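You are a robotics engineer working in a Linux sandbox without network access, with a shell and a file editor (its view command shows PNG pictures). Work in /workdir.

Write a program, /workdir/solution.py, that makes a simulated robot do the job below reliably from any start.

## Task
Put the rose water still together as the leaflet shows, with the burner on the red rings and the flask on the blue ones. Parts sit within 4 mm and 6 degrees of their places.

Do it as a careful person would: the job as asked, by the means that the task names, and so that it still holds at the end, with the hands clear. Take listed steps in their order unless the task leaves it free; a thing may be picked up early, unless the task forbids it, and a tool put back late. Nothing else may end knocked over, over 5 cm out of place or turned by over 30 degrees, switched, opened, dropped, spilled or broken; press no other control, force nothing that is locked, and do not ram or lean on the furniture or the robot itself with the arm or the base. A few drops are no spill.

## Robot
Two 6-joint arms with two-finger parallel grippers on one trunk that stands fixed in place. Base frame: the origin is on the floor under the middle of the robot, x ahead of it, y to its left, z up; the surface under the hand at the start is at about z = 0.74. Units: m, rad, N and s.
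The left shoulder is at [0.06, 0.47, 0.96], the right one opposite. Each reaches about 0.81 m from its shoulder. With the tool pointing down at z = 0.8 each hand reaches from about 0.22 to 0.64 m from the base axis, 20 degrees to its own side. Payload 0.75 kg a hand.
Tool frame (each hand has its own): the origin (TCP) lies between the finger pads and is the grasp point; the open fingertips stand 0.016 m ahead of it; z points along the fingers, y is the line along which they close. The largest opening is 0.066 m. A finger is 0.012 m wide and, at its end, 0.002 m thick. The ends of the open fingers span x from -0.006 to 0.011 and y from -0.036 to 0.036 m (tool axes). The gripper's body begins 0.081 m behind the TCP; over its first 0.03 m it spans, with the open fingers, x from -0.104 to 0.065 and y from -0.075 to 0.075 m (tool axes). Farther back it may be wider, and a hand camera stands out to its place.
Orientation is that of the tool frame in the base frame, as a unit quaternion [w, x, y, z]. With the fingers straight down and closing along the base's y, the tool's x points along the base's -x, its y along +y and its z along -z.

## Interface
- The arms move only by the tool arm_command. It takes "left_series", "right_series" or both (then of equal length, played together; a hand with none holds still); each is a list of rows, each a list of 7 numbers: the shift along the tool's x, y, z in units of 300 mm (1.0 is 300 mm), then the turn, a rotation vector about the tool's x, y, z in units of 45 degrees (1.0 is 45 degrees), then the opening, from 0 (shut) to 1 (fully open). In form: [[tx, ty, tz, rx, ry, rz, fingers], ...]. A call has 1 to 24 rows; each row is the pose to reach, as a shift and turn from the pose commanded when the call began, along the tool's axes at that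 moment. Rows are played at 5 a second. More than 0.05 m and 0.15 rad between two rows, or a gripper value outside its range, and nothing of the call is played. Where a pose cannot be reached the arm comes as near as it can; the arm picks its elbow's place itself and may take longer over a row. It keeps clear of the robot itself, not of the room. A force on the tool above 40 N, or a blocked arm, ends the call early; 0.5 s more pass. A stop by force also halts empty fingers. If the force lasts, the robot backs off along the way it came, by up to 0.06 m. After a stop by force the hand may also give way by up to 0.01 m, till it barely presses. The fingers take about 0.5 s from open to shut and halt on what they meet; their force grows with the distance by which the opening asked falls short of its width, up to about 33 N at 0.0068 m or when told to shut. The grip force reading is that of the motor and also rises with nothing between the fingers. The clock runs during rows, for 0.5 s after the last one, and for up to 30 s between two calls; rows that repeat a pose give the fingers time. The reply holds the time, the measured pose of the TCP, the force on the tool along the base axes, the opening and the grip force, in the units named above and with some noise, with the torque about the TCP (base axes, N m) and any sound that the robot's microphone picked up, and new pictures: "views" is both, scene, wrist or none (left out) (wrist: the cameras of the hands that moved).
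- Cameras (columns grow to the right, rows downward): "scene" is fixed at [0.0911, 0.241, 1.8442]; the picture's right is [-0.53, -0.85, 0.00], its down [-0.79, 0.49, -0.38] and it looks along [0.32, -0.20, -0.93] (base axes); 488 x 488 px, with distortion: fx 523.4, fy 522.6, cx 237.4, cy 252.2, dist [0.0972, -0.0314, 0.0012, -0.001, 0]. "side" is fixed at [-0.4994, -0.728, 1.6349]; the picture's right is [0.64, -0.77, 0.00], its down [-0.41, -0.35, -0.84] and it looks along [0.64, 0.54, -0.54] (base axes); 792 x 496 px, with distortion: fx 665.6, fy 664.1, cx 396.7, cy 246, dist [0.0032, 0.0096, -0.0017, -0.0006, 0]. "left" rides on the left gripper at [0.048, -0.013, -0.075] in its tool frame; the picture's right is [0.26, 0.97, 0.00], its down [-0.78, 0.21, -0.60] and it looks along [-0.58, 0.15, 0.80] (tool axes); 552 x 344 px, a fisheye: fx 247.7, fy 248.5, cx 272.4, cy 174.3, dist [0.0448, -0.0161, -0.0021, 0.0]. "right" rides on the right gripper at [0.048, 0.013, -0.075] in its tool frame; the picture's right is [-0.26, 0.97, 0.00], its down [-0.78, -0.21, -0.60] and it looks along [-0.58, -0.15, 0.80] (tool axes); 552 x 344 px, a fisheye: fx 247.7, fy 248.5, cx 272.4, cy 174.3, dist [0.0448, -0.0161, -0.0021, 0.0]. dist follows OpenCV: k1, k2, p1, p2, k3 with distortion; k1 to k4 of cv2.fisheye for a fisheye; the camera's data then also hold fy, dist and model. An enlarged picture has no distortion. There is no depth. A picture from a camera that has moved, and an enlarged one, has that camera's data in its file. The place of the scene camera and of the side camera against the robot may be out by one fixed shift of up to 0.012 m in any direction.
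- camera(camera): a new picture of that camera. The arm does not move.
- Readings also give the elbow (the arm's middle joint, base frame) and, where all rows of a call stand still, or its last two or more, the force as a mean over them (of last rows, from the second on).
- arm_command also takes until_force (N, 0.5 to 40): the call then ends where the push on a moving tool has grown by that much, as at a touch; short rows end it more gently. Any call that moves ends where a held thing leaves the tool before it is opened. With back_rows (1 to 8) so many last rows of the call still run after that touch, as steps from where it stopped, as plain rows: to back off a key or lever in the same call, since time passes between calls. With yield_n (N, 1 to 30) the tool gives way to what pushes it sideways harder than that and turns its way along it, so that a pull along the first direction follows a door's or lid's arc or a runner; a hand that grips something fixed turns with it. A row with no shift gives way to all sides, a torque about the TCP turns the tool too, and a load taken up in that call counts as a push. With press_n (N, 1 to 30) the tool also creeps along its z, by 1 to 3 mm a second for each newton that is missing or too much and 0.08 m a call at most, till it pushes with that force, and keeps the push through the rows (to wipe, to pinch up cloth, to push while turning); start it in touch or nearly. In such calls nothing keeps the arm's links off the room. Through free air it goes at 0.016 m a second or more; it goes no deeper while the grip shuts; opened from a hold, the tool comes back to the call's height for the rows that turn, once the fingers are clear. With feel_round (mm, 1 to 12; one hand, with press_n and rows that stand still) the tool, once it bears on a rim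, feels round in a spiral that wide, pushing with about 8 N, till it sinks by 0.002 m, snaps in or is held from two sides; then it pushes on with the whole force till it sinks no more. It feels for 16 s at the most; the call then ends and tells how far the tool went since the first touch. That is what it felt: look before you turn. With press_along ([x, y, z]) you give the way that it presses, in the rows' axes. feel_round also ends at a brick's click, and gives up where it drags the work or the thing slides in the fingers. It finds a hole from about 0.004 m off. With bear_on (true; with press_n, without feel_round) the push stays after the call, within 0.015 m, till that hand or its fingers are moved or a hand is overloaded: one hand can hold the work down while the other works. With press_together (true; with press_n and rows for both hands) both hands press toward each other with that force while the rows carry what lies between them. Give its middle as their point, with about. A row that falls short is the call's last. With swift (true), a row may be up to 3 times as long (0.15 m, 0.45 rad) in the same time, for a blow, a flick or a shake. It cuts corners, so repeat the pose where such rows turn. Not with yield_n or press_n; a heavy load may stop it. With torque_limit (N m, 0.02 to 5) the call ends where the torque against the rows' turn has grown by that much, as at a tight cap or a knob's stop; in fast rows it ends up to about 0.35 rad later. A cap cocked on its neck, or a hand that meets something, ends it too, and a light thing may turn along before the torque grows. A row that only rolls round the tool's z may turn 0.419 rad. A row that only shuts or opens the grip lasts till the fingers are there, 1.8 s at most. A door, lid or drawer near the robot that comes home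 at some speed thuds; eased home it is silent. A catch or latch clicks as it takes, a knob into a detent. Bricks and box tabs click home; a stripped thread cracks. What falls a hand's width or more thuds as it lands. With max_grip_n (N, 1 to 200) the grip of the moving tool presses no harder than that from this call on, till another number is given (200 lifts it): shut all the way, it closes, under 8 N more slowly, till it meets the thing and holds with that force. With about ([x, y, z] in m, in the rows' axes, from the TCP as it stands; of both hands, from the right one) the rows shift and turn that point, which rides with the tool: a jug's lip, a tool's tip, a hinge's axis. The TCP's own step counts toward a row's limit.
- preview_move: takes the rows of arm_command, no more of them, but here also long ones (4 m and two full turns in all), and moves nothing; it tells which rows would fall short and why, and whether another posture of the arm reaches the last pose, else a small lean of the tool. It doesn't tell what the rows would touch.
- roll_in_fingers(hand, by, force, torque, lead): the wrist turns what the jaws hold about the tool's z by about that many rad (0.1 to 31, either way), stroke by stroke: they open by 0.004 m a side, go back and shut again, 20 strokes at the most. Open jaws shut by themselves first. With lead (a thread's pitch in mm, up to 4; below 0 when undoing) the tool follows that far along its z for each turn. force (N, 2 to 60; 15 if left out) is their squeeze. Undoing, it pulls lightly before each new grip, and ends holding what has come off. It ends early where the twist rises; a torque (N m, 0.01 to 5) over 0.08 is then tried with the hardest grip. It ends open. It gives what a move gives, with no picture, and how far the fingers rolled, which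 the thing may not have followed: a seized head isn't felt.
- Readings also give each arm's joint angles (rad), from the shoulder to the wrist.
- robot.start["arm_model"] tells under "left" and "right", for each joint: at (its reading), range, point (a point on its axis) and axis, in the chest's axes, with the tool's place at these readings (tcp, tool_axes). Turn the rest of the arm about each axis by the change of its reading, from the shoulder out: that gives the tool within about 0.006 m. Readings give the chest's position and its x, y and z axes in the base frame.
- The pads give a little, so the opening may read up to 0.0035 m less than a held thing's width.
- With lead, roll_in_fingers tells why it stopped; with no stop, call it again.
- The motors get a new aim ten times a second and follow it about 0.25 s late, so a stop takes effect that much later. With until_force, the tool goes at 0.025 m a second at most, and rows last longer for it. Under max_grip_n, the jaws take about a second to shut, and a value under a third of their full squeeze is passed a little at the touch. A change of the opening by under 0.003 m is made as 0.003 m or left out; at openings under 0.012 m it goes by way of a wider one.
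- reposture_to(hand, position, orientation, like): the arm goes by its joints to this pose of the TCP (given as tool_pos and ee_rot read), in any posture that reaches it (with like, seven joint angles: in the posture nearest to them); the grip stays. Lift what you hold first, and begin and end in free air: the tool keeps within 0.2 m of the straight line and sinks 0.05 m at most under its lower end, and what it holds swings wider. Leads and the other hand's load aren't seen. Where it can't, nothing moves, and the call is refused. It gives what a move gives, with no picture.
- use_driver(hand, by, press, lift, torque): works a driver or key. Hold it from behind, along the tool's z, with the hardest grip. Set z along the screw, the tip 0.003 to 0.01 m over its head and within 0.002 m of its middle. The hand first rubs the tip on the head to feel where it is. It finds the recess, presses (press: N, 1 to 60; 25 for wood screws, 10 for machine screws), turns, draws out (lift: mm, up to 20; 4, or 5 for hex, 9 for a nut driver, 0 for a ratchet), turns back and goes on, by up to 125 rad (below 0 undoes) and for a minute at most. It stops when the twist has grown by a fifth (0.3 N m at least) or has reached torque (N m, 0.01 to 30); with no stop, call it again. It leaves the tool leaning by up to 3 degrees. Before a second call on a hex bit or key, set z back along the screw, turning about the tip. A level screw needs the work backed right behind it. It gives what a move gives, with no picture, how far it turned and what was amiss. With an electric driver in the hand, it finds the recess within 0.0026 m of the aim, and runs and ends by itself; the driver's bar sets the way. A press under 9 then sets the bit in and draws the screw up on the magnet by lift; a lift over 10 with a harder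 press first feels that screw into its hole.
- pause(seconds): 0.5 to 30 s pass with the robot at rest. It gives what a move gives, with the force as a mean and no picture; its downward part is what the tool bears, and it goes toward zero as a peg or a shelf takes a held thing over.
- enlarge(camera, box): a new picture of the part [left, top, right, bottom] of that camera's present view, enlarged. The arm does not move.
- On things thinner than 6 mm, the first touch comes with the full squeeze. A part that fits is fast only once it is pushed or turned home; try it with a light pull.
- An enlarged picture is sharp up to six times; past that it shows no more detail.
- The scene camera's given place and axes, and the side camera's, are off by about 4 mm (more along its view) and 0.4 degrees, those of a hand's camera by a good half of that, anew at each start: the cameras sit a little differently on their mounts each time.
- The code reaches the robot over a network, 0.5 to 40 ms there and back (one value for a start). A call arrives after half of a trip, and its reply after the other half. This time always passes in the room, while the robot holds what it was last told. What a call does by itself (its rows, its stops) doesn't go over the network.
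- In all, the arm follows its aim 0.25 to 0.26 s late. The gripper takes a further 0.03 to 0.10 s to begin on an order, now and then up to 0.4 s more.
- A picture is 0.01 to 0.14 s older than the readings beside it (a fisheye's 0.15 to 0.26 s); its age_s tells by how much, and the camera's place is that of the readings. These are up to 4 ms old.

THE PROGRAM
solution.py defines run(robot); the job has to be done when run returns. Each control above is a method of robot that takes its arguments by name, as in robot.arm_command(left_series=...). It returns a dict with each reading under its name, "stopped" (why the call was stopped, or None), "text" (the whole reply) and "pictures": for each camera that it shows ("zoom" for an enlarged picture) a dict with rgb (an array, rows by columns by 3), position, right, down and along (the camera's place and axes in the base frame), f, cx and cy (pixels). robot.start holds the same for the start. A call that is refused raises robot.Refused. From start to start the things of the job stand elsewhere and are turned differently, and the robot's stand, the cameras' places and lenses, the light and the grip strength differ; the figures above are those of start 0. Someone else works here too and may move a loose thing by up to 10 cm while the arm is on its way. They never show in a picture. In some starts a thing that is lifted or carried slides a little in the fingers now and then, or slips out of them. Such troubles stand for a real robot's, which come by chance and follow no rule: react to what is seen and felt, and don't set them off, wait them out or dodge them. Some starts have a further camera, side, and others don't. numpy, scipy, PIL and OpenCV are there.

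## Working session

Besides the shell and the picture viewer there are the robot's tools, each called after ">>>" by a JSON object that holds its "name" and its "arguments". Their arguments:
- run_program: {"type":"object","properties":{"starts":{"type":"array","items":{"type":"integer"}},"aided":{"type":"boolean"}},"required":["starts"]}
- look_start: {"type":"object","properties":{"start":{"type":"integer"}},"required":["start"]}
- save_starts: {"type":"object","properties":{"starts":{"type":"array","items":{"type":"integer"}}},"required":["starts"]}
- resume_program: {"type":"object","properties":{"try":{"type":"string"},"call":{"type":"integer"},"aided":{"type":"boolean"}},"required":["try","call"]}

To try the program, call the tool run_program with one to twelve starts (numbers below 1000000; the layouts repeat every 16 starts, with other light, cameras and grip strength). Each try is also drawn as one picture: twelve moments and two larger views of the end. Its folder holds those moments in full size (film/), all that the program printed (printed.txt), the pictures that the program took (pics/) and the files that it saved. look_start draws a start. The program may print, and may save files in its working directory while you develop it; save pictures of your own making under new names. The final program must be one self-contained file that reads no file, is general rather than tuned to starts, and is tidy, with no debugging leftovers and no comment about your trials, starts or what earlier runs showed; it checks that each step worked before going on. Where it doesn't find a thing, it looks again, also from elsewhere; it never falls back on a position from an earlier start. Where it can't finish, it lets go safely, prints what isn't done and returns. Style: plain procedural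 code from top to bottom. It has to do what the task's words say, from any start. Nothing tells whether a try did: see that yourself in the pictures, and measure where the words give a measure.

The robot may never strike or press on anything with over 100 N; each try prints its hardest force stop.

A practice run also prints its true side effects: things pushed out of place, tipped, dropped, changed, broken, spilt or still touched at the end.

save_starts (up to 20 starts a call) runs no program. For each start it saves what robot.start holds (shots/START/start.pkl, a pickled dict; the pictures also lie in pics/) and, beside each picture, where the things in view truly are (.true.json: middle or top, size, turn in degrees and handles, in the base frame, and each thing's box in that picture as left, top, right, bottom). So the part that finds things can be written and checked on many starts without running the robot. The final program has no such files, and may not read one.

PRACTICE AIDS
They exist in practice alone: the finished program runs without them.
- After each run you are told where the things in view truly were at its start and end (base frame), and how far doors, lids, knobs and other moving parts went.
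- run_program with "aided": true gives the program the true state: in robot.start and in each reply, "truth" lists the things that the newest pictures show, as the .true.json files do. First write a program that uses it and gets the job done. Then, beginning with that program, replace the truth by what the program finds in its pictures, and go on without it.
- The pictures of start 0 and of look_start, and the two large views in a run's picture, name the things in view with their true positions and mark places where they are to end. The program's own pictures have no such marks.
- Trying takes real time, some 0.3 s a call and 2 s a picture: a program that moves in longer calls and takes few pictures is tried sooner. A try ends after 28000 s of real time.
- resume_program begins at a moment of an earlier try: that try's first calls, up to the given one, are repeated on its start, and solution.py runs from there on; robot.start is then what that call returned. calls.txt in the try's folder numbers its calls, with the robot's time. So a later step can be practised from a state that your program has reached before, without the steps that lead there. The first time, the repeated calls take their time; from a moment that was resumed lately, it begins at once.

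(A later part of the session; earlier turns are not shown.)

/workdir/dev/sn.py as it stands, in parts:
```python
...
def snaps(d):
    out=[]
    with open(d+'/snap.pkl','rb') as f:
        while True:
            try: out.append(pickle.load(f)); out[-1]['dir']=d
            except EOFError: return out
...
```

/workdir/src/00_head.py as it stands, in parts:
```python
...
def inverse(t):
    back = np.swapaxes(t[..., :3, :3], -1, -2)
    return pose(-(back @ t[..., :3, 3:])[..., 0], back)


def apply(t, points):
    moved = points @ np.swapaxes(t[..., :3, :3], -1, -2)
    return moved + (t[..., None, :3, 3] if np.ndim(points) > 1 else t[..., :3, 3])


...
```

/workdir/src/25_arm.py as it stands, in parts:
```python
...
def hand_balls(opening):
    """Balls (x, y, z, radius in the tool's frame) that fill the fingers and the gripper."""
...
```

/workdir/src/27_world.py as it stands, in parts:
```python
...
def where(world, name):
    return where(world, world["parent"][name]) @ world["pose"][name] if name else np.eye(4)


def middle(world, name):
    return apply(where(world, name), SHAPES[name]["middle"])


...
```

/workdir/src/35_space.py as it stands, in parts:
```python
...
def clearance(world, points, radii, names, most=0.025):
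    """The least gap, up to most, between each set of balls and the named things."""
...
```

>>> {"name": "run_program", "arguments": {"starts": [11,6,8,15], "aided": true}}

```text
start 11: the program ran to its end; ended at 619 s after 461 calls; force stops 0; side effects: none; picture: runs/022_start11/film.png
truly, at the start (base frame, m): still base middle [0.454, 0.044, 0.751], turned -93.0 degrees; spirit burner middle [0.333, 0.268, 0.767], turned -89.0 degrees; wick holder middle [0.53, 0.332, 0.765], turned -64.0 degrees; stove ring middle [0.343, 0.459, 0.783], turned -58.0 degrees; copper boiler middle [0.601, 0.438, 0.778], turned 10.0 degrees; brass column middle [0.411, 0.357, 0.776], turned -89.0 degrees; petal basket middle [0.428, 0.268, 0.777], turned -89.0 degrees; onion dome middle [0.509, 0.271, 0.779], turned 1.0 degrees; blue flask middle [0.326, -0.16, 0.775], turned 85.0 degrees; small funnel middle [0.335, -0.066, 0.757], turned -6.0 degrees; tripod middle [0.46, -0.378, 0.795], turned 164.0 degrees; cooling bucket middle [0.411, -0.17, 0.785], turned -88.0 degrees; cooling coil middle [0.403, -0.27, 0.803], turned -88.0 degrees; swan neck pipe middle [0.519, -0.216, 0.797], turned -88.0 degrees; thermometer middle [0.552, -0.373, 0.764], turned -80.0 degrees; boiler board middle [0.436, 0.363, 0.752], turned -89.0 degrees
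truly, at the end (base frame, m): still base middle [0.454, 0.044, 0.751], turned -93.0 degrees; spirit burner middle [0.457, 0.108, 0.773], turned 161.0 degrees; stove ring middle [0.457, 0.108, 0.789], turned 142.0 degrees; copper boiler middle [0.457, 0.108, 0.847], turned -31.0 degrees; brass column middle [0.456, 0.109, 0.896], turned 131.0 degrees; petal basket middle [0.457, 0.108, 0.909], turned -105.0 degrees; onion dome middle [0.456, 0.109, 0.943], turned -11.0 degrees; blue flask middle [0.449, -0.026, 0.781], turned 83.0 degrees; small funnel middle [0.45, -0.025, 0.811], turned 50.0 degrees; tripod middle [0.449, -0.026, 0.801], turned 147.0 degrees; cooling bucket middle [0.449, -0.026, 0.875], turned -45.0 degrees; cooling coil middle [0.449, -0.025, 0.884], turned 22.0 degrees; swan neck pipe middle [0.453, 0.042, 0.967], turned -93.0 degrees; thermometer middle [0.457, 0.109, 1.01], turned -93.0 degrees; cooler board middle [0.408, -0.262, 0.771], turned -88.0 degrees
The still is put together.
calls 461 real 1018 cpu 125

start 6: the program ran to its end; ended at 635 s after 462 calls; force stops 0; side effects: still neck is still touched; picture: runs/022_start6/film.png
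truly, at the start (base frame, m): still base middle [0.398, 0.043, 0.751], turned 173.0 degrees; spirit burner middle [0.326, 0.252, 0.767], turned -90.0 degrees; wick holder middle [0.338, 0.353, 0.765], turned 92.0 degrees; stove ring middle [0.384, 0.465, 0.783], turned 93.0 degrees; copper boiler middle [0.588, 0.39, 0.78], turned 31.0 degrees; brass column middle [0.399, 0.359, 0.776], turned 13.0 degrees; petal basket middle [0.443, 0.28, 0.777], turned 164.0 degrees; onion dome middle [0.525, 0.262, 0.779], turned -77.0 degrees; blue flask middle [0.357, -0.161, 0.775], turned -127.0 degrees; small funnel middle [0.337, -0.084, 0.757], turned -41.0 degrees; tripod middle [0.498, -0.378, 0.795], turned 127.0 degrees; cooling bucket middle [0.443, -0.17, 0.785], turned -90.0 degrees; cooling coil middle [0.37, -0.343, 0.801], turned 108.0 degrees; swan neck pipe middle [0.55, -0.219, 0.797], turned -90.0 degrees; thermometer middle [0.284, -0.311, 0.754], turned 175.0 degrees; cooler board middle [0.438, -0.262, 0.771], turned -90.0 degrees
truly, at the end (base frame, m): still base middle [0.398, 0.043, 0.751], turned 173.0 degrees; spirit burner middle [0.462, 0.035, 0.773], turned 160.0 degrees; wick holder middle [0.462, 0.035, 0.793], turned 8.0 degrees; stove ring middle [0.462, 0.034, 0.789], turned -59.0 degrees; copper boiler middle [0.461, 0.034, 0.847], turned -4.0 degrees; brass column middle [0.457, 0.039, 0.898], turned -120.0 degrees; petal basket middle [0.449, 0.046, 0.906], turned 66.0 degrees; onion dome middle [0.486, 0.131, 0.762], turned -169.0 degrees; blue flask middle [0.328, 0.051, 0.781], turned -113.0 degrees; small funnel middle [0.328, 0.052, 0.811], turned -59.0 degrees; tripod middle [0.327, 0.052, 0.801], turned 172.0 degrees;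 cooling bucket middle [0.327, 0.052, 0.875], turned -62.0 degrees; cooling coil middle [0.328, 0.052, 0.884], turned -108.0 degrees; swan neck pipe middle [0.034, -0.227, 0.841], turned -104.0 degrees; thermometer middle [0.284, -0.311, 0.754], turned 175.0 degrees
Looking again, as the dome is not seen where it should be.
Looking again, as the pipe cannot be put down as it is held.
Looking again, as the pipe cannot be put down as it is held.
Looking again, as the pipe cannot be put down as it is held.
Looking again, as the pipe cannot be put down as it is held.
Looking again, as the pipe cannot be put down as it is held.
Looking again, as the pipe cannot be put down as it is held.
Looking again, as the pipe cannot be put down as it is held.
Looking again, as the pipe cannot be put down as it is held.
Looking again, as the pipe cannot be put down as it is held.
Looking again, as the pipe cannot be put down as it is held.
Looking again, as the pipe cannot be put down as it is held.
Looking again, as the pipe cannot be put down as it is held.
Looking again, as the pipe cannot be put down as it is held.
Looking again, as the pipe cannot be put down as it is held.
Looking again, as the pipe cannot be put down as it is held.
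The right hand is not clear, as the pipe cannot be put down as it is held.
Not done; these parts are not in place: pipe, thermometer
calls 462 real 987 cpu 130

start 8: the program ran to its end; ended at 681 s after 505 calls; force stops 0; side effects: none; picture: runs/022_start8/film.png
truly, at the start (base frame, m): still base middle [0.478, 0.051, 0.751], turned -90.0 degrees; spirit burner middle [0.312, 0.237, 0.767], turned 18.0 degrees; wick holder middle [0.437, 0.445, 0.765], turned -115.0 degrees; stove ring middle [0.36, 0.493, 0.78], turned 106.0 degrees; copper boiler middle [0.579, 0.424, 0.782], turned 64.0 degrees; brass column middle [0.385, 0.349, 0.776], turned 100.0 degrees; petal basket middle [0.422, 0.245, 0.777], turned -91.0 degrees; onion dome middle [0.502, 0.295, 0.779], turned -56.0 degrees; blue flask middle [0.384, -0.133, 0.775], turned -22.0 degrees; small funnel middle [0.314, -0.104, 0.757], turned -177.0 degrees; tripod middle [0.328, -0.252, 0.795], turned 57.0 degrees; cooling bucket middle [0.48, -0.17, 0.785], turned -81.0 degrees; cooling coil middle [0.483, -0.351, 0.801], turned 61.0 degrees; swan neck pipe middle [0.55, -0.219, 0.797], turned -90.0 degrees; thermometer middle [0.298, -0.353, 0.764], turned 58.0 degrees; boiler board middle [0.433, 0.34, 0.752], turned -91.0 degrees
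truly, at the end (base frame, m): still base middle [0.478, 0.051, 0.751], turned -90.0 degrees; spirit burner middle [0.478, 0.115, 0.773], turned -107.0 degrees; wick holder middle [0.478, 0.114, 0.793], turned 102.0 degrees; stove ring middle [0.479, 0.116, 0.789], turned -53.0 degrees; copper boiler middle [0.478, 0.116, 0.847], turned 30.0 degrees; brass column middle [0.478, 0.116, 0.896], turned -26.0 degrees; petal basket middle [0.479, 0.116, 0.909], turned -106.0 degrees; onion dome middle [0.479, 0.117, 0.943], turned -75.0 degrees; blue flask middle [0.477, -0.018, 0.781], turned 54.0 degrees; small funnel middle [0.478, -0.018, 0.811], turned -61.0 degrees; tripod middle [0.478, -0.019, 0.801], turned 149.0 degrees; cooling bucket middle [0.478, -0.019, 0.875], turned -62.0 degrees; cooling coil middle [0.477, -0.018, 0.884], turned 11.0 degrees; swan neck pipe middle [0.478, 0.05, 0.967], turned -91.0 degrees; thermometer middle [0.479, 0.116, 1.01], turned -170.0 degrees
The still is put together.
calls 505 real 1120 cpu 135

start 15: the program ran to its end; ended at 703 s after 519 calls; force stops 0; side effects: none; picture: runs/022_start15/film.png
truly, at the start (base frame, m): still base middle [0.535, 0.032, 0.751], turned -88.0 degrees; spirit burner middle [0.515, 0.337, 0.767], turned -90.0 degrees; wick holder middle [0.564, 0.334, 0.765], turned 79.0 degrees; stove ring middle [0.341, 0.472, 0.779], turned -10.0 degrees; copper boiler middle [0.649, 0.429, 0.779], turned -163.0 degrees; brass column middle [0.458, 0.471, 0.776], turned 159.0 degrees; petal basket middle [0.367, 0.358, 0.777], turned 35.0 degrees; onion dome middle [0.516, 0.234, 0.779], turned 68.0 degrees; blue flask middle [0.36, -0.132, 0.775], turned 60.0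 degrees; small funnel middle [0.339, -0.058, 0.757], turned 167.0 degrees; tripod middle [0.568, -0.373, 0.795], turned -8.0 degrees; cooling bucket middle [0.526, -0.171, 0.785], turned 170.0 degrees; cooling coil middle [0.413, -0.309, 0.801], turned -97.0 degrees; swan neck pipe middle [0.594, -0.241, 0.797], turned -94.0 degrees; thermometer middle [0.43, -0.374, 0.764], turned 70.0 degrees; boiler board middle [0.488, 0.338, 0.752], turned -90.0 degrees
truly, at the end (base frame, m): still base middle [0.484, 0.014, 0.751], turned -84.0 degrees; spirit burner middle [0.478, 0.078, 0.773], turned -126.0 degrees; stove ring middle [0.477, 0.079, 0.789], turned 167.0 degrees; copper boiler middle [0.476, 0.079, 0.847], turned 150.0 degrees; brass column middle [0.476, 0.08, 0.896], turned -145.0 degrees; petal basket middle [0.476, 0.079, 0.909], turned 119.0 degrees; onion dome middle [0.476, 0.079, 0.943], turned 47.0 degrees; blue flask middle [0.491, -0.055, 0.781], turned 46.0 degrees; small funnel middle [0.491, -0.055, 0.811], turned 162.0 degrees; tripod middle [0.491, -0.056, 0.801], turned 36.0 degrees; cooling bucket middle [0.49, -0.056, 0.875], turned 175.0 degrees; cooling coil middle [0.49, -0.056, 0.884], turned -166.0 degrees; swan neck pipe middle [0.483, 0.012, 0.968], turned -84.0 degrees; thermometer middle [0.476, 0.078, 1.01], turned 6.0 degrees
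The still is put together.
calls 519 real 1133 cpu 139
```

```bash
cd /workdir; grep -n "DONE\|MOVED\|TROUBLE\|SURVEY\|DRAG\|dragged" runs/022_start6/log.txt | cut -c1-170 | head -40; awk '/DONE boiler/{f=1} f{print} /TROUBLE/{exit}' runs/022_start6/log.txt | cut -c1-200
```

```text
3:2 p0 SURVEY lost all
29:33 p25 SURVEYED lost set() seated [] cpu 45
56:62 p38 DONE burner err [-9.  -0.1 -0.4] tilt 1/0 lost  real 218 cpu 51
84:90 p51 DONE wick err [-8.7 -0.4  0.1] tilt 1/0 lost  real 279 cpu 57
125:131 p68 DONE stove err [-8.8  1.2  0. ] tilt 0/0 lost  real 358 cpu 63
153:159 p81 DONE boiler err [-8.7 -0.9  0.4] tilt 1/0 lost  real 409 cpu 68
181:188 p94 DONE column err [-8.8 -0.6  1.9] tilt 0/0 lost  real 460 cpu 72
211:219 p107 DONE basket err [-8.7 -0.7  1.3] tilt 0/0 lost  real 514 cpu 75
241:248 p120 DONE dome err [-8.7 -0.4  2. ] tilt 0/0 lost  real 560 cpu 80
272:280 p134 DONE flask err [-8.4  3.1 -0.4] tilt 0/0 lost  real 623 cpu 87
300:308 p147 DONE funnel err [-7.9  2.5 -0.5] tilt 0/0 lost  real 672 cpu 92
336:340 p160 DONE tripod err [-7.2  1.7 -0.9] tilt 0/0 lost  real 739 cpu 100
364:368 p173 DONE bucket err [-7.7  1.6 -0.6] tilt 0/0 lost  real 793 cpu 105
402:404 p188 DONE coil err [-8.3  1.6 -0.8] tilt 0/0 lost  real 890 cpu 123
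423:423 p196 TROUBLE in lose the dome is not seen where it should be
430:427 p197 TROUBLE in set_down the pipe cannot be put down as it is held
434:429 p197 TROUBLE in glide the right hand cannot reach
436:429 p197 TROUBLE in set_down the pipe cannot be put down as it is held
440:431 p197 TROUBLE in glide the right hand cannot reach
442:431 p197 TROUBLE in set_down the pipe cannot be put down as it is held
446:433 p197 TROUBLE in glide the right hand cannot reach
448:433 p197 TROUBLE in set_down the pipe cannot be put down as it is held
452:435 p197 TROUBLE in glide the right hand cannot reach
454:435 p197 TROUBLE in set_down the pipe cannot be put down as it is held
458:437 p197 TROUBLE in glide the right hand cannot reach
460:437 p197 TROUBLE in set_down the pipe cannot be put down as it is held
464:439 p197 TROUBLE in glide the right hand cannot reach
466:439 p197 TROUBLE in set_down the pipe cannot be put down as it is held
470:441 p197 TROUBLE in glide the right hand cannot reach
472:441 p197 TROUBLE in set_down the pipe cannot be put down as it is held
476:443 p197 TROUBLE in glide the right hand cannot reach
478:443 p197 TROUBLE in set_down the pipe cannot be put down as it is held
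482:445 p197 TROUBLE in glide the right hand cannot reach
484:445 p197 TROUBLE in set_down the pipe cannot be put down as it is held
488:447 p197 TROUBLE in glide the right hand cannot reach
490:447 p197 TROUBLE in set_down the pipe cannot be put down as it is held
494:449 p197 TROUBLE in glide the right hand cannot reach
496:449 p197 TROUBLE in set_down the pipe cannot be put down as it is held
500:451 p197 TROUBLE in glide the right hand cannot reach
502:451 p197 TROUBLE in set_down the pipe cannot be put down as it is held
159 p81 DONE boiler err [-8.7 -0.9  0.4] tilt 1/0 lost  real 409 cpu 68
159 p81  PLAN column  left w56 lean 14 
159 p81  approach left column
162 p82   around left [  0.2   1.8  -0.3 -14.3   6.6  -9.9]
163 p83   see column l0.71/220 d [ 0.   0.6 -0.6] [-0.5 -0.3  0. ] hands 0.0 0.0  err [-7.6  0.7  2. ] tilt 1/0
163 p83 GRASP column left tilt 15 w 0.056 q [-0.4  0.4  2.   0.3  0.9 -2.2]
164 p83    glide [ 0.2 -0.8  0.2] F [2.4, -0.5, 5.2]
164 p83   settle 1 [-0.5 -4.1 19.9] -> [ 0.2 -0.9  0.2]
165 p84   see column l0.72/209 d [-0.3  0.2 -0. ] [-0.1 -0.1  0. ] hands 0.1 0.0  err [-7.8  0.9  2. ] tilt 1/0
166 p84    glide [ 1.2  0.4 -0.4] F [-0.9, 0.1, 4.4]
166 p84   settle 1 [ 0.1 -6.  19.5] -> [ 1.2  0.4 -0.4]
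168 p84   width 55.2 of 56 32.6
168 p84  lift left column
169 p84    glide [ 1.2 -0.7 -1.1] F [-0.9, 0.2, -8.0]
170 p85   see column l0.73/198 d [-0.   0.1 -0.2] [ 0. -0. -0.] hands 0.0 0.0  err [-8.1  0.9  1.1] tilt 1/0
170 p85  insert left column
174 p87   see column l0.64/199 r0.77/124 d [-0.   0.   0.3] [-0.  0.  0.] hands 0.3 0.6 off [ 0.4  1.4 21.3] 0.6 err [-9.5 -0.4  0.7] tilt 1/1
175 p88   see boiler r0.68/164 d [-0.   0.1 -0.1] [-0. -0. -0.] hands 0.0 0.1  err [-8.6 -0.8  0.7] tilt 1/0
176 p88    glide [ 0.3  0.6 -2. ] F [-10.8, 13.3, -3.0]
178 p90   see column l0.63/198 r0.69/123 d [-0.1  0.   0.1] [ 0.1  0.1 -0. ] hands 0.1 0.1 off [ 0.2  0.5 13.8] 0.1 err [-8.4 -0.7  1.3] tilt 0/0
179 p90    glide [-0.3  0.8 -0.5] F [-9.3, 10.2, -4.9]
179 p90   settle 1 [0.2 0.5 1.8] -> [-0.4  1.  -0.5]
180 p90    glide [-0.2  0.5 -4.1] F [-0.6, 0.6, 5.1]
181 p90    glide [ 0.4 -0.2  1.1] F [7.3, -5.7, 5.6]
183 p92   see column l0.68/199 r0.82/99 d [-0.1 -0.  -0.1] [-0.  -0.1  0. ] hands 0.1 0.1 off [ 1.1 -0.6  0.4] 0.4 err [-8.9 -0.6  0.9] tilt 0/0
183 p92  open_hand left
186 p92    glide [ 1.4  0.1 -1. ] F [0.9, 0.2, -6.1]
188 p94   see column l0.71/217 r0.81/131 d [ 0.1 -0.1 -0. ] [ 0.   0.3 -0. ] hands 0.2 0.1 off [ 0.9 -0.6  0.4] 0.3 err [-8.8 -0.6  1.9] tilt 0/0
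188 p94 DONE column err [-8.8 -0.6  1.9] tilt 0/0 lost  real 460 cpu 72
188 p94  PLAN basket  left w13 lean 20 
188 p94  approach left basket
191 p95   around left [-0.6  0.7  0.6 -1.3 -4.1 -9.1]
192 p96   see basket l0.66/176 d [-0.2 -0.2  1.4] [ 2.9 -1.1  0. ] hands 0.1 0.0  err [-8.5  0.4  1.3] tilt 0/0
192 p96 GRASP basket left tilt 23 w 0.013000000000000001 q [-0.6  0.5  1.8  0.5  0.9 -2. ]
193 p96    glide [ 0.9 -1.4  0.2] F [-8.8, 7.1, 1.8]
193 p96   settle 1 [-3.6 -3.1 19.9] -> [ 0.9 -1.4  0.2]
194 p97   see basket l0.67/172 d [ 0.2 -0.3 -0.2] [ 0.2 -0.   0. ] hands 0.3 0.0  err [-8.3  0.1  1.1] tilt 0/0
195 p97    glide [ 0.2 -0.  -0.5] F [1.6, -1.6, 4.6]
195 p97   settle 1 [-3.8 -7.  18.8] -> [ 0.2 -0.1 -0.5]
197 p97   width 11.5 of 13 32.5
197 p97  lift left basket
198 p97    glide [ 1.  -1.2 -1.4] F [-0.8, 0.4, -6.8]
199 p98   see basket l0.63/149 d [-0.7  0.4 -0.4] [-0.3 -0.   0.1] hands 0.1 0.0  err [-8.7  0.7  1.1] tilt 0/1
199 p98  insert left basket
203 p100   see basket l0.63/148 r0.72/132 d [ 0.1 -0.   0.2] [ 0.3  0.6 -0.1] hands 0.2 0.2 off [ 0.6  1.  54.7] 0.8 err [-8.4 -0.4  0.8] tilt 1/1
204 p101   see column r0.82/131 d [ 0.1 -0.2 -0.3] [ 0.6 -0.2 -0. ] hands 0.1 0.0  err [-8.9 -0.9  1.9] tilt 0/0
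205 p101    glide [ 1.   0.2 -0.1] F [14.0, -14.5, 3.2]
207 p103   see basket l0.60/149 r0.64/135 d [-0.  -0.   0.3] [ 0. -0. -0.] hands 0.1 0.0 off [ 1.3  0.1 47.6] 0.2 err [-8.8 -0.3  0.7] tilt 0/1
208 p103    glide [ 0.6  0.7 -0.8] F [14.2, -15.2, 2.4]
208 p103   settle 1 [1.3 0.1 3.6] -> [ 0.5  1.1 -0.8]
209 p103    glide [0.1 0.5 0.3] F [12.9, -13.9, 2.3]
210 p103    glide [ 0.2  0.5 -1.6] F [1.9, -1.2, 4.7]
211 p103    glide [-0.4  0.3 -2.6] F [0.1, -1.2, 4.4]
212 p103    glide [0.2 0.6 0.9] F [-1.1, 1.3, 4.6]
214 p105   see basket l0.62/71 r0.67/16 d [-0.  -0.  -0.2] [ 0.1 -0.1 -0.1] hands 0.2 0.1 off [0.6 0.5 0.3] 0.1 err [-8.7 -0.6  1.4] tilt 0/0
214 p105  open_hand left
217 p105    glide [ 0.3  1.4 -0.6] F [11.3, -11.4, 0.3]
219 p107   see basket l0.65/96 r0.71/27 d [-0. -0. -0.] [-0.3 -0.1  0. ] hands 0.1 0.1 off [0.6 0.3 0.1] 0.4 err [-8.7 -0.7  1.3] tilt 0/0
219 p107 DONE basket err [-8.7 -0.7  1.3] tilt 0/0 lost  real 514 cpu 75
219 p107  PLAN dome  left w17 lean 22 
219 p107  approach left dome
222 p108   around left [-0.  -0.1  0.  -1.7 -1.3 -1.2]
223 p109   see dome l0.82/106 d [-0.5  0.   0.4] [-0.  0. -0.] hands 0.0 0.0  err [-8.4 -1.3  1.2] tilt 1/0
223 p109 GRASP dome left tilt 23 w 0.017 q [-0.5  0.6  1.6  0.4  0.7 -1.2]
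224 p109    glide [ 0.2 -0.4  0.1] F [-7.9, 4.3, 3.9]
224 p109   settle 1 [-6.8 -1.  17. ] -> [ 0.2 -0.4  0.1]
225 p110   see dome l0.81/108 d [-0.  -0.   0.1] [-0.  0. -0.] hands 0.0 0.0  err [-8.5 -1.3  1.2] tilt 1/0
226 p110    glide [ 0.5 -0.4  0.1] F [-9.2, 4.3, 2.7]
226 p110   settle 1 [-6.8 -2.6 18.7] -> [ 0.5 -0.5  0.1]
228 p110   width 16.0 of 17 32.8
228 p110  lift left dome
229 p110    glide [ 0.3  0.7 -2.1] F [0.5, 0.9, -8.5]
230 p111   see dome l0.77/98 d [ 0.1 -1.2 -0. ] [ 0.2  0.1 -0.1] hands 0.1 0.0  err [-8.  -0.8  1. ] tilt 1/0
230 p111  insert left dome
233 p113   see dome l0.80/98 r0.82/98 d [-0.1 -0.1  0.1] [-0.  0.  0.] hands 0.5 0.6 off [ 1.6  0.5 34.7] 0.2 err [-9.   0.6  2.2] tilt 0/0
234 p114   see column r0.80/123 d [ 0.1 -0.  -0.6] [ 0.5 -0.4  0. ] hands 0.4 0.4  err [-9.1 -0.3  2.2] tilt 0/0
235 p114    glide [ 0.1  0.1 -2.3] F [15.8, -15.5, 3.7]
235 p114   settle 1 [1.6 0.6 8. ] -> [ 0.1  0.6 -2.2]
236 p114    glide [-0.2  0.1 -2.2] F [14.4, -16.7, 2.3]
238 p116   see dome l0.76/98 r0.73/99 d [0.1 0.  0.1] [-0.   0.1  0. ] hands 0.1 0.1 off [-0.3  0.7 14. ] 0.5 err [-8.6  0.5  1.9] tilt 1/1
239 p116    glide [ 0.   0.1 -1.9] F [14.9, -16.4, 3.3]
239 p116   settle 1 [-0.3  0.7  2. ] -> [-0.2  0.2 -1.9]
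240 p116    glide [-0.2  0.2 -0.4] F [13.6, -14.7, 2.5]
241 p116    glide [-0.3  0.8  0.5] F [8.7, -7.9, 3.9]
243 p118   see dome l0.76/98 r0.84/75 d [-0.  -0.1 -0. ] [ 0.1 -0.1 -0.1] hands 0.2 0.1 off [-0.2  0.8  0.1] 0.2 err [-8.9 -0.2  1.9] tilt 0/0
243 p118  open_hand left
246 p118    glide [1.  0.4 1.1] F [0.2, -0.6, -6.6]
248 p120   see dome l0.76/106 r0.84/91 d [ 0.2 -0.2  0.1] [-0.2  0.1  0. ] hands 0.3 0.2 off [-0.2  0.4  0.1] 0.4 err [-8.7 -0.4  2. ] tilt 0/0
248 p120 DONE dome err [-8.7 -0.4  2. ] tilt 0/0 lost  real 560 cpu 80
248 p120  PLAN flask  right w18 lean 14 
248 p120  approach right flask
251 p121   around left [ 0.1 -0.2 -0.2 -1.5 -8.4 -6.7]
254 p122   around right [  5.2  -2.6  -0.6 -14.9   2.3  -8.9]
255 p123   see flask r0.74/104 d [-0.6 -0.5  0.7] [ 0.3  0.3 -0. ] hands 0.0 0.7  err [-9.5  1.5  1.9] tilt 0/0
255 p123 GRASP flask right tilt 15 w 0.018000000000000002 q [ 0.8  0.4  2.  -0.   0.5  0.1]
256 p123    glide [0.6 0.1 0.9] F [0.4, 1.4, 6.0]
256 p123   settle 1 [ 5.1  3.4 18. ] -> [0.6 0.1 0.9]
257 p124   see flask r0.72/102 d [-0.   0.2 -0.4] [ 0.4 -0.2  0. ] hands 0.0 0.1  err [-9.5  1.7  1.5] tilt 0/0
258 p124    glide [1.4 0.3 1.2] F [-5.7, -6.4, 4.1]
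259 p124    glide [0.7 1.1 1.2] F [1.8, 2.5, 3.1]
260 p124    glide [-0.   0.7  0.7] F [-1.2, -0.8, 4.0]
260 p124   settle 3 [-3.1 -3.4 20.4] -> [-0.   0.7  0.7]
262 p124   width 17.1 of 18 32.6
262 p124  lift right flask
263 p124    glide [-0.3  0.5 -1.1] F [1.4, 1.6, -8.5]
264 p125   see flask r0.69/90 d [-0.5  0.2  0.5] [-0.2 -0.1  0.1] hands 0.0 0.5  err [-9.7  2.4  1.7] tilt 0/1
264 p125  insert right flask
267 p127   see flask r0.56/90 l0.53/89 d [ 0.4  0.  -1. ] [-0.2  0.3  0. ] hands 0.7 3.4 off [ 2.  -1.7 18.6] 0.5 err [-8.8  1.3 -0.4] tilt 1/1
268 p128   see base l0.55/272 d [0.9 1.4 0. ] [ 0.   0.  -1.9] hands 0.4 0.1  err [-8.9  2.1 -0.3] tilt 0/0
269 p128    glide [-0.4  0.1 -0.3] F [-7.7, -15.9, 1.1]
271 p130   see flask r0.65/90 l0.52/89 d [-0.7 -0.   1.6] [-0.1  0.   0. ] hands 0.4 0.1 off [ 0.4  1.8 10.5] 0.6 err [-8.8  1.2 -1.5] tilt 1/1
272 p130    glide [-0.3 -0.  -2.3] F [9.5, 19.1, -3.3]
272 p130   settle 1 [0.4 1.8 2.5] -> [-0.6 -0.3 -2.3]
273 p130    glide [0.1 0.9 2.2] F [2.3, 4.9, 9.6]
275 p132   see flask r0.62/90 l0.53/72 d [ 0.8  0.2 -1.5] [-0.2  0.3  0.1] hands 0.9 2.1 off [-0.2  2.3  1.9] 0.7 err [-8.3  3.3 -1. ] tilt 1/1
275 p132  open_hand right
276 p132 TEXT ['heard: thud']
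278 p132    glide [-0.5 -0.6 -1.3] F [9.7, 15.7, -3.9]
280 p134   see flask r0.62/104 l0.66/82 d [-0.2 -1.1 -2.4] [-0.6 -0.8  0. ] hands 0.5 0.7 off [-0.2  0.6 -0.5] 0.4 err [-8.4  3.1 -0.4] tilt 0/0
280 p134 DONE flask err [-8.4  3.1 -0.4] tilt 0/0 lost  real 623 cpu 87
280 p134  PLAN funnel  right w38 lean 8 
280 p134  approach right funnel
283 p135   around right [ 0.2 -0.9  0.5  2.8  3.8  1. ]
284 p136   see funnel r0.95/107 d [ 0.  -0.1 -0.3] [-0.7 -0.3  0. ] hands 0.0 0.0  err [-9.   2.8  0.4] tilt 0/0
284 p136 GRASP funnel right tilt 8 w 0.038 q [ 0.9  0.6  1.6  0.1  0.8 -0.6]
285 p136    glide [0.4 0.2 0.1] F [-7.0, -10.0, 2.2]
285 p136   settle 1 [ 1.1 -5.7 20.4] -> [0.4 0.3 0.1]
286 p137   see funnel r0.95/106 d [-0.2 -0.  -0.2] [-0.1 -0.   0. ] hands 0.0 0.0  err [-9.2  2.8  0.2] tilt 0/0
287 p137    glide [ 0.2 -0.5 -0.2] F [-6.0, -9.8, 4.4]
287 p137   settle 1 [ 0.5 -2.2 20.2] -> [ 0.2 -0.5 -0.2]
289 p137   width 36.4 of 38 33.4
289 p137  lift right funnel
290 p137    glide [-0.1 -0.9 -2.4] F [-0.6, -0.3, -7.1]
291 p138   see funnel r0.87/101 d [-0.3 -0.7  0.1] [ 0.1 -0.2 -0. ] hands 0.0 0.1  err [-8.9  3.4  0.8] tilt 0/0
291 p138  insert right funnel
294 p140   see funnel r0.80/101 l0.61/93 d [-0.1 -0.1 -0.2] [-0.1 -0.3  0. ] hands 1.0 1.1 off [ 1.1  1.1 27.2] 0.3 err [-8.4  3.3 -0.5] tilt 0/0
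295 p141   see flask l0.64/81 d [-0.1 -0.1 -0.2] [-0.5 -0.   0. ] hands 0.1 0.0  err [-8.4  2.4 -0.7] tilt 0/0
296 p141    glide [0.5 0.3 0.3] F [2.1, 3.5, 5.1]
298 p143   see funnel r0.81/101 l0.63/94 d [-0.  0.  0.] [-0.1 -0.1  0. ] hands 0.5 0.3 off [ 0.7  0.2 19.1] 0.3 err [-8.8  3.2 -0.7] tilt 0/0
299 p143    glide [ 0.3 -0.3  0.7] F [-5.2, -11.3, 2.1]
299 p143   settle 1 [0.7 0.2 4.1] -> [ 0.3 -0.3  0.7]
300 p143    glide [ 0.3 -0.3 -0.2] F [1.3, 4.3, 4.6]
301 p143    glide [0.8 0.4 1.2] F [2.2, 2.1, 5.4]
303 p145   see funnel r0.78/101 l0.70/81 d [ 0.   0.1 -0.2] [-0.1 -0.1  0. ] hands 0.2 0.2 off [0.6 1.1 0.3] 0.3 err [-8.7  2.6 -0.6] tilt 0/0
303 p145  open_hand right
306 p145    glide [ 0.1 -0.  -1.8] F [1.6, 3.5, -6.4]
308 p147   see funnel r0.87/108 l0.79/95 d [-0.2 -0.1  0.1] [-0.1 -0.1 -0. ] hands 0.2 0.3 off [0.1 0.9 0.3] 0.2 err [-7.9  2.5 -0.5] tilt 0/0
308 p147 DONE funnel err [-7.9  2.5 -0.5] tilt 0/0 lost  real 672 cpu 92
308 p147  PLAN tripod  right w12 lean 7 
308 p147  approach right tripod
311 p148   around right [ 0.9  1.1  1.   3.3  6.2 -0.9]
312 p149   see tripod r0.83/427 d [-0.1  0.2 -0.8] [ 0.   0.1 -0.1] hands 0.0 0.1  err [-9.8  1.1  1.7] tilt 1/0
312 p149 GRASP tripod right tilt 8 w 0.012 q [ 0.1  0.4  1.8 -0.   0.8  0. ]
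313 p149    glide [0.5 0.5 0.5] F [3.2, 0.1, 4.6]
313 p149   settle 1 [-0.8 -0.5 20.7] -> [0.5 0.5 0.5]
314 p150   see tripod r0.83/417 d [ 0.1  0.  -0.2] [-0.  0. -0.] hands 0.0 0.1  err [-9.7  1.1  1.5] tilt 1/0
315 p150    glide [0.8 0.6 0.6] F [3.1, 0.5, 4.8]
315 p150   settle 1 [-1.7  0.3 20.7] -> [0.8 0.6 0.5]
317 p150   width 11.5 of 12 33.1
317 p150  lift right tripod
318 p150    glide [-1.2 -0.5 -3.4] F [0.0, 0.0, -9.1]
319 p151   see tripod r0.85/394 d [-0.7 -0.   0.1] [ 0.4 -0.3  1.5] hands 0.0 0.1  err [-9.5  1.5  1.4] tilt 1/0
319 p151  insert right tripod
322 p153   see tripod r0.69/394 l0.77/518 d [-0.3  0.1 -0.1] [-0.1 -0.2  0.1] hands 1.2 1.5 off [ 1.  -1.7 86.3] 0.3 err [-7.9  1.8 -0.7] tilt 0/1
323 p154   see base l0.61/267 d [-0.   0.1  0. ] [0.  0.  0.2] hands 0.6 0.1  err [-9.   1.5 -0.3] tilt 0/0
324 p154    glide [ 0.5 -1.  -3.8] F [-4.6, -9.0, -0.9]
324 p154   settle 1 [ 1.  -1.6  8.4] -> [ 0.5 -1.9 -4. ]
325 p154    glide [-0.5 -0.6 -4.3] F [5.0, 9.2, -2.9]
325 p154   settle 1 [ 0.5 -1.9 16. ] -> [-0.7 -1.  -4.3]
326 p154    glide [-0.7 -0.2 -4. ] F [2.9, 6.4, 3.4]
326 p154   settle 1 [-0.7 -1.  15.7] -> [-1.2 -0.8 -4. ]
327 p154    glide [-0.7 -0.5 -2.1] F [-0.7, 0.1, 3.6]
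327 p154   settle 1 [-1.2 -0.8 16. ] -> [-1.2 -1.1 -2. ]
328 p154    glide [-0.1  0.3  0.3] F [6.1, 10.4, 0.5]
330 p156   see tripod r0.69/333 l0.84/478 d [ 0.1 -0.3  0. ] [0.3 0.1 0.2] hands 1.8 1.0 off [ 0.1 -0.6 12.4] 0.1 err [-7.6  1.1 -1.6] tilt 0/0
331 p156    glide [ 0.  -1.2 -2.5] F [0.9, 0.8, 2.6]
332 p156    glide [-0.7 -0.2 -0.4] F [-0.3, -1.9, -5.7]
332 p156   settle 2 [ 0.1 -0.6  4.4] -> [-0.9 -0.5 -0.4]
333 p156    glide [-0.  -0.  -0.2] F [5.7, 13.5, 13.2]
335 p158   see tripod r0.64/331 l0.84/412 d [-0.1  0.   0.3] [ 0.  -0.   0.1] hands 0.1 0.4 off [-0.6  0.2 -0.7] 0.3 err [-8.   1.8 -0.8] tilt 0/0
335 p158  open_hand right
338 p158    glide [ 0.2 -0.3 -2.3] F [-0.6, -0.9, -6.5]
340 p160   see tripod r0.72/364 l0.88/419 d [-0.2 -0.1 -0.1] [ 0.  -0.3  0. ] hands 0.2 0.4 off [-0.6  0.4 -0.8] 0.2 err [-7.2  1.7 -0.9] tilt 0/0
340 p160 DONE tripod err [-7.2  1.7 -0.9] tilt 0/0 lost  real 739 cpu 100
340 p160  PLAN bucket  right w3 lean 8 
340 p160  approach right bucket
343 p161   around right [ 0.5 -0.1 -0.5 -1.7  3.9 -0.1]
344 p162   see bucket r0.81/220 d [-1.  -0.1  0.8] [-0.3  0.1 -0. ] hands 0.0 0.1  err [-8.4  1.7  0.6] tilt 1/0
344 p162 GRASP bucket right tilt 8 w 0.003 q [ 0.7  0.5  1.6  0.   0.8 -0.1]
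345 p162    glide [-0.   0.3  0.4] F [2.2, 1.6, 4.2]
345 p162   settle 1 [ 0.7 -1.6 17. ] -> [0.  0.3 0.4]
346 p163   see bucket r0.80/208 d [ 0.1  0.2 -0.1] [ 0.   0.1 -0. ] hands 0.0 0.0  err [-8.3  1.9  0.5] tilt 1/0
347 p163    glide [-0.5 -0.6 -0.4] F [-8.0, -7.0, 3.0]
347 p163   settle 1 [-1.5 -1.6 20.8] -> [-0.5 -0.6 -0.4]
349 p163   width 2.5 of 3 33.2
349 p163  lift right bucket
350 p163    glide [-0.7 -0.5 -3.8] F [1.6, 0.9, -9.3]
351 p164   see bucket r0.76/156 d [-0.7  0.3  0.6] [ 0.7 -0.  -0.1] hands 0.0 0.6  err [-8.3  2.2 -0.2] tilt 1/1
351 p164  insert right bucket
354 p166   see bucket r0.67/156 l0.73/188 d [ 0.   0.1 -0.1] [-0.1 -0.2  0. ] hands 0.1 0.8 off [ 0.6 -1.9 20. ] 0.3 err [-8.1  1.8 -0.4] tilt 0/0
355 p167   see tripod l0.85/358 d [-0.2  0.1 -0. ] [0.  0.1 0.1] hands 0.1 0.0  err [-7.2  2.  -0.8] tilt 0/0
356 p167    glide [-0.2 -0.9 -2.2] F [2.7, 4.1, 3.3]
358 p169   see bucket r0.67/156 l0.74/189 d [ 0.   0.  -0.1] [-0.  0.  0.] hands 0.2 0.1 off [-0.8 -1.4 11.5] 0.5 err [-7.3  1.8 -0.8] tilt 0/0
359 p169    glide [-1.1 -1.   1.4] F [-3.8, -9.1, -1.3]
360 p169    glide [-0.5 -0.3 -2.9] F [-1.1, -1.9, -0.1]
360 p169   settle 2 [-0.8 -1.4  1.5] -> [-0.6 -0.4 -3. ]
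361 p169    glide [-0.4 -0.5  1.4] F [-2.1, -4.2, 5.1]
363 p171   see bucket r0.73/156 l0.77/169 d [ 0.1 -0.1 -0.2] [ 0.4  0.1 -0. ] hands 0.3 0.1 off [-0.3 -0.4  0.6] 0.2 err [-7.6  1.7 -0.7] tilt 0/0
363 p171  open_hand right
366 p171    glide [-0.  -0.1 -0.4] F [-1.1, -0.9, -7.3]
368 p173   see bucket r0.73/217 l0.79/194 d [-0.  -0.2  0.1] [-0.1 -0.1  0. ] hands 0.2 0.2 off [-0.3 -0.5  0.6] 0.3 err [-7.7  1.6 -0.6] tilt 0/0
368 p173 DONE bucket err [-7.7  1.6 -0.6] tilt 0/0 lost  real 793 cpu 105
368 p173  PLAN coil  right w16 lean 21 
368 p173  approach right coil
371 p174   around right [ 0.3 -0.7 -0.6 -2.9  1.4  0.8]
372 p175   see coil r0.67/441 d [-0.2  0.1 -0.3] [   0.5    0.5 -115.4] hands 0.0 0.7  err [-8.  -0.1  2.7] tilt 0/0
372 p175  PLAN coil  right w16 lean 22 
372 p175  approach right coil
375 p176   around right [ 0.9 -0.  -0.  -0.7 -1.2 -2. ]
376 p177   see coil r0.62/421 d [0.1 0.9 1.2] [ 0.2 -0.2 -1.3] hands 0.0 0.1  err [-8.6  3.   2.5] tilt 0/0
376 p177 GRASP coil right tilt 23 w 0.016 q [ 0.6  0.2  2.1 -0.4  1.   2.3]
377 p177    glide [0.5 0.7 0.6] F [2.4, 0.8, 4.0]
377 p177   settle 1 [ 1.3  2.9 19.5] -> [0.6 0.7 0.5]
378 p178   see coil r0.61/413 d [0.  0.3 0. ] [-0.3 -0.  -0.3] hands 0.0 0.0  err [-8.6  3.3  2.5] tilt 1/0
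379 p178    glide [0.6 0.9 0.7] F [1.5, 1.9, 5.6]
379 p178   settle 1 [-1.2  7.7 19.2] -> [0.6 1.  0.7]
381 p178   width 16.2 of 16 33.1
381 p178  lift right coil
382 p178    glide [-0.2  0.4 -1.9] F [1.0, 0.0, -9.3]
383 p179   see coil r0.62/395 d [ 0.5 -0.   0.1] [-0.2  0.1 -0.5] hands 0.0 0.2  err [-8.2  3.6  2.4] tilt 1/0
383 p179  insert right coil
387 p181   see coil r0.51/394 l0.65/407 d [-0.1 -0.1  1. ] [ 0.3  0.5 -0.2] hands 0.3 0.8 off [ 1.4 -1.1 89.5] 0.9 err [-8.   1.7 -1.1] tilt 1/0
388 p182   see bucket l0.76/194 d [-0.2 -0.1 -0. ] [-0.1 -0.   0. ] hands 0.1 0.0  err [-8.1  1.4 -0.7] tilt 0/0
389 p182    glide [-0.5  0.4 -3.4] F [11.9, 21.1, 4.4]
389 p182   settle 1 [ 1.3 -1.1  6.6] -> [-1.1 -0.8 -3.4]
390 p182    glide [-0.8  0.2 -2.4] F [10.2, 19.8, 3.7]
390 p182   settle 1 [-1.1 -0.8 16.6] -> [-1.5 -0.7 -2.4]
391 p182    glide [-0.9 -0.2 -1.6] F [9.7, 19.3, 1.0]
391 p182   settle 1 [-1.5 -0.7 17.6] -> [-1.4 -1.  -1.6]
392 p182    glide [-0.6 -0.4 -1.8] F [0.2, 2.7, 3.3]
394 p184   see coil r0.48/339 l0.61/241 d [-0.  0. -0.] [-0.1 -0.   0.1] hands 0.2 0.4 off [-1.  -1.2 21. ] 0.5 err [-8.2  1.5 -0.5] tilt 0/0
395 p184    glide [-0.4 -0.1 -0.4] F [7.5, 14.2, 1.7]
395 p184   settle 1 [-1.  -1.2  2. ] -> [-0.2 -0.4 -0.4]
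396 p184    glide [-0.3 -0.1 -2. ] F [0.3, 0.2, 3.8]
397 p184    glide [0.6 1.  1.5] F [3.1, 5.4, 9.2]
399 p186   see coil r0.47/281 l0.58/115 d [ 0.5  0.2 -0.4] [-0.3  0.8  0.2] hands 0.1 0.4 off [-0.1  0.   0.9] 0.6 err [-8.   1.9 -0.6] tilt 1/0
399 p186  open_hand right
402 p186    glide [-0.6  0.1 -1.9] F [6.3, 13.0, -1.2]
404 p188   see coil r0.49/299 l0.58/122 d [-0.3 -0.3 -0.2] [-0.1 -0.4  1.2] hands 0.5 0.1 off [ 0.  -0.2  0.7] 0.5 err [-8.3  1.6 -0.8] tilt 0/0
404 p188 DONE coil err [-8.3  1.6 -0.8] tilt 0/0 lost  real 890 cpu 123
404 p188  PLAN pipe  right w10 lean 26 
404 p188  approach right pipe
407 p189   around right [1.1 1.6 0.5 4.1 5.1 0.2]
408 p190   see pipe r0.88/143 d [-0.   0.9 -0.5] [ 0.5 -0.9 -0.1] hands 0.0 0.1  err [-8.7  2.2  1.9] tilt 0/0
408 p190 GRASP pipe right tilt 26 w 0.01 q [ 0.3  0.9  0.9  0.4  1.5 -1.3]
409 p190    glide [ 0.2 -0.9 -2.3] F [25.4, 7.8, -2.8]
409 p190   settle 1 [ 8.5 -6.2 18.8] -> [ 0.2 -1.  -2.3]
410 p191   see pipe r0.84/137 d [ 0.1 -0.2  0.1] [ 0.1 -0.   0. ] hands 0.0 0.0  err [-8.6  2.1  1.9] tilt 0/0
411 p191    glide [-0.6  0.5 -2.1] F [24.2, 8.1, -3.2]
412 p191    glide [ 0.6 -0.5  1.5] F [-1.2, -0.5, -3.1]
413 p191    glide [-0.   0.5 -0.4] F [7.1, 1.9, 2.5]
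413 p191   settle 3 [ 5.1 -7.8 15.8] -> [ 0.   0.5 -0.4]
415 p191   width 8.7 of 10 32.5
415 p191  lift right pipe
416 p191    glide [-0.4 -0.8 -3.3] F [-0.8, -0.7, -8.2]
417 p192   see pipe r0.83/100 d [-0.5  0.2 -0.2] [-0.7  0.3  0. ] hands 0.0 0.0  err [-9.4  2.2  2.1] tilt 1/0
417 p192  insert right pipe
421 p194   see pipe r0.63/101 l0.74/213 d [-0.1 -0.3 -0.4] [ 0.8  0.1 -0.3] hands 0.3 0.5 off [-1.7 -1.  22. ] 1.0 err [-7.3  1.3  0.9] tilt 1/0
422 p195   NOTSEEN dome l0.10/91 d [0. 0. 0.] [0. 0. 0.] hands 0.0 0.0  err [-34.4 -96.2 180.7] tilt 1/121
423 p196   NOTSEEN dome r0.11/33 d [0. 0. 0.] [0. 0. 0.] hands 0.0 0.0  err [-34.4 -96.2 180.7] tilt 1/121
423 p196 TROUBLE in lose the dome is not seen where it should be
```

View /workdir/runs/022_start6/film.png

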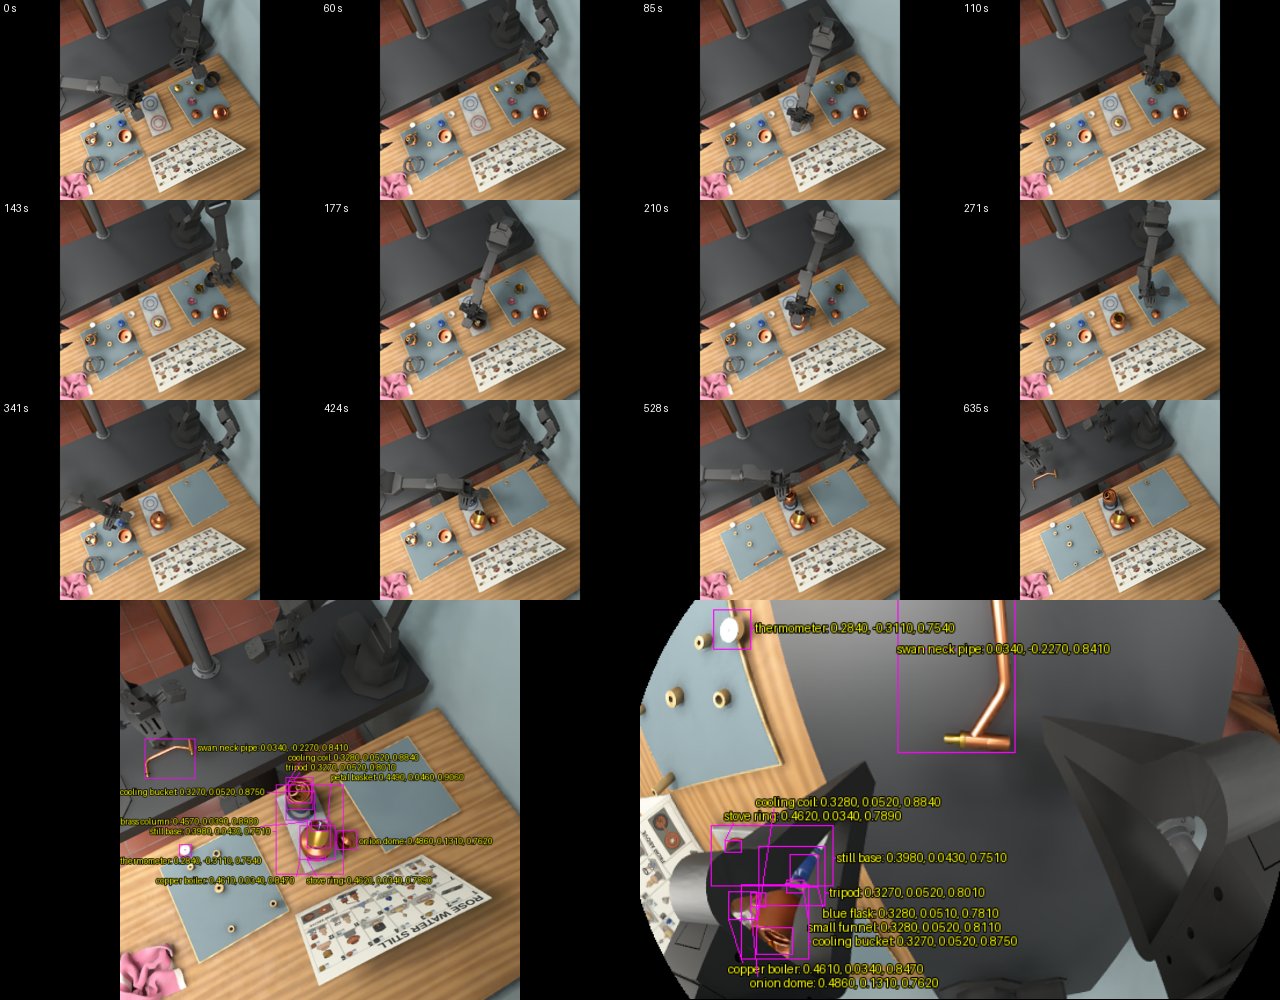

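```bash
cd /workdir && cat > dev/t.py <<'E'
from sn import *
S=snaps('runs/022_start6')
for s in S:
    if s['kind']=='confirm' and 266<=s['n']<=280:
        w=s['world']; h='right'; b=hand_balls(.02); t=where(w,h); P=apply(t,b[:,:3])
        g=clearance(w,P[:,None],b[:,3:],['dome','column'],.1); i=g.argmin()
        print(s['n'],s['name'],w[h]['q'],'gap',g[i]*1e3,b[i]*1e3,'dome in tool',apply(inverse(t),middle(w,'dome'))*1e3,'up',t[2,:3])
E
python dev/t.py; ls runs/022_start6/film; sed -n 262,282p runs/022_start6/calls.txt | cut -c1-100
```

```text
267 flask [ 1.1   0.77  1.15 -0.01  0.93  0.09] gap 33.259538845352196 [-21. -60. -92.  21.] dome in tool [ -79.19 -122.36  -93.64] up [-0.26  0.   -0.97]
268 base [ 1.1   0.77  1.15 -0.01  0.93  0.09] gap 30.914437752225552 [-21. -60. -92.  21.] dome in tool [ -77.81 -120.62  -94.81] up [-0.25 -0.01 -0.97]
271 flask [ 1.11  0.8   1.13 -0.02  0.93  0.13] gap 34.51672940528305 [-21. -60. -92.  21.] dome in tool [ -78.8  -124.69 -101.25] up [-0.25 -0.01 -0.97]
275 flask [ 1.11  0.8   1.17 -0.01  0.88  0.11] gap 36.35066506948838 [-21. -60. -92.  21.] dome in tool [ -83.29 -123.86 -109.72] up [-0.27 -0.   -0.96]
280 flask [ 1.11  0.71  1.21 -0.01  0.93  0.11] gap 41.4140253311696 [-21. -60. -92.  21.] dome in tool [ -83.04 -123.89  -75.08] up [-0.26  0.   -0.97]
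00_0s.png
01_60s.png
02_85s.png
03_110s.png
04_143s.png
05_177s.png
06_210s.png
07_271s.png
08_341s.png
09_424s.png
10_528s.png
11_635s.png
262 351.8 s arm_command
263 353.9 s arm_command
264 353.9 s enlarge
265 357.8 s arm_command
266 357.8 s enlarge
267 357.9 s enlarge
268 358.9 s enlarge
269 360.8 s arm_command
270 360.8 s enlarge
271 360.9 s enlarge
272 363.3 s arm_command
273 365.0 s arm_command
274 365.0 s enlarge
275 365.1 s enlarge
276 367.1 s arm_command
277 368.3 s arm_command
278 370.6 s arm_command
279 370.6 s enlarge
280 370.6 s enlarge
281 374.4 s arm_command
282 375.5 s arm_command
```

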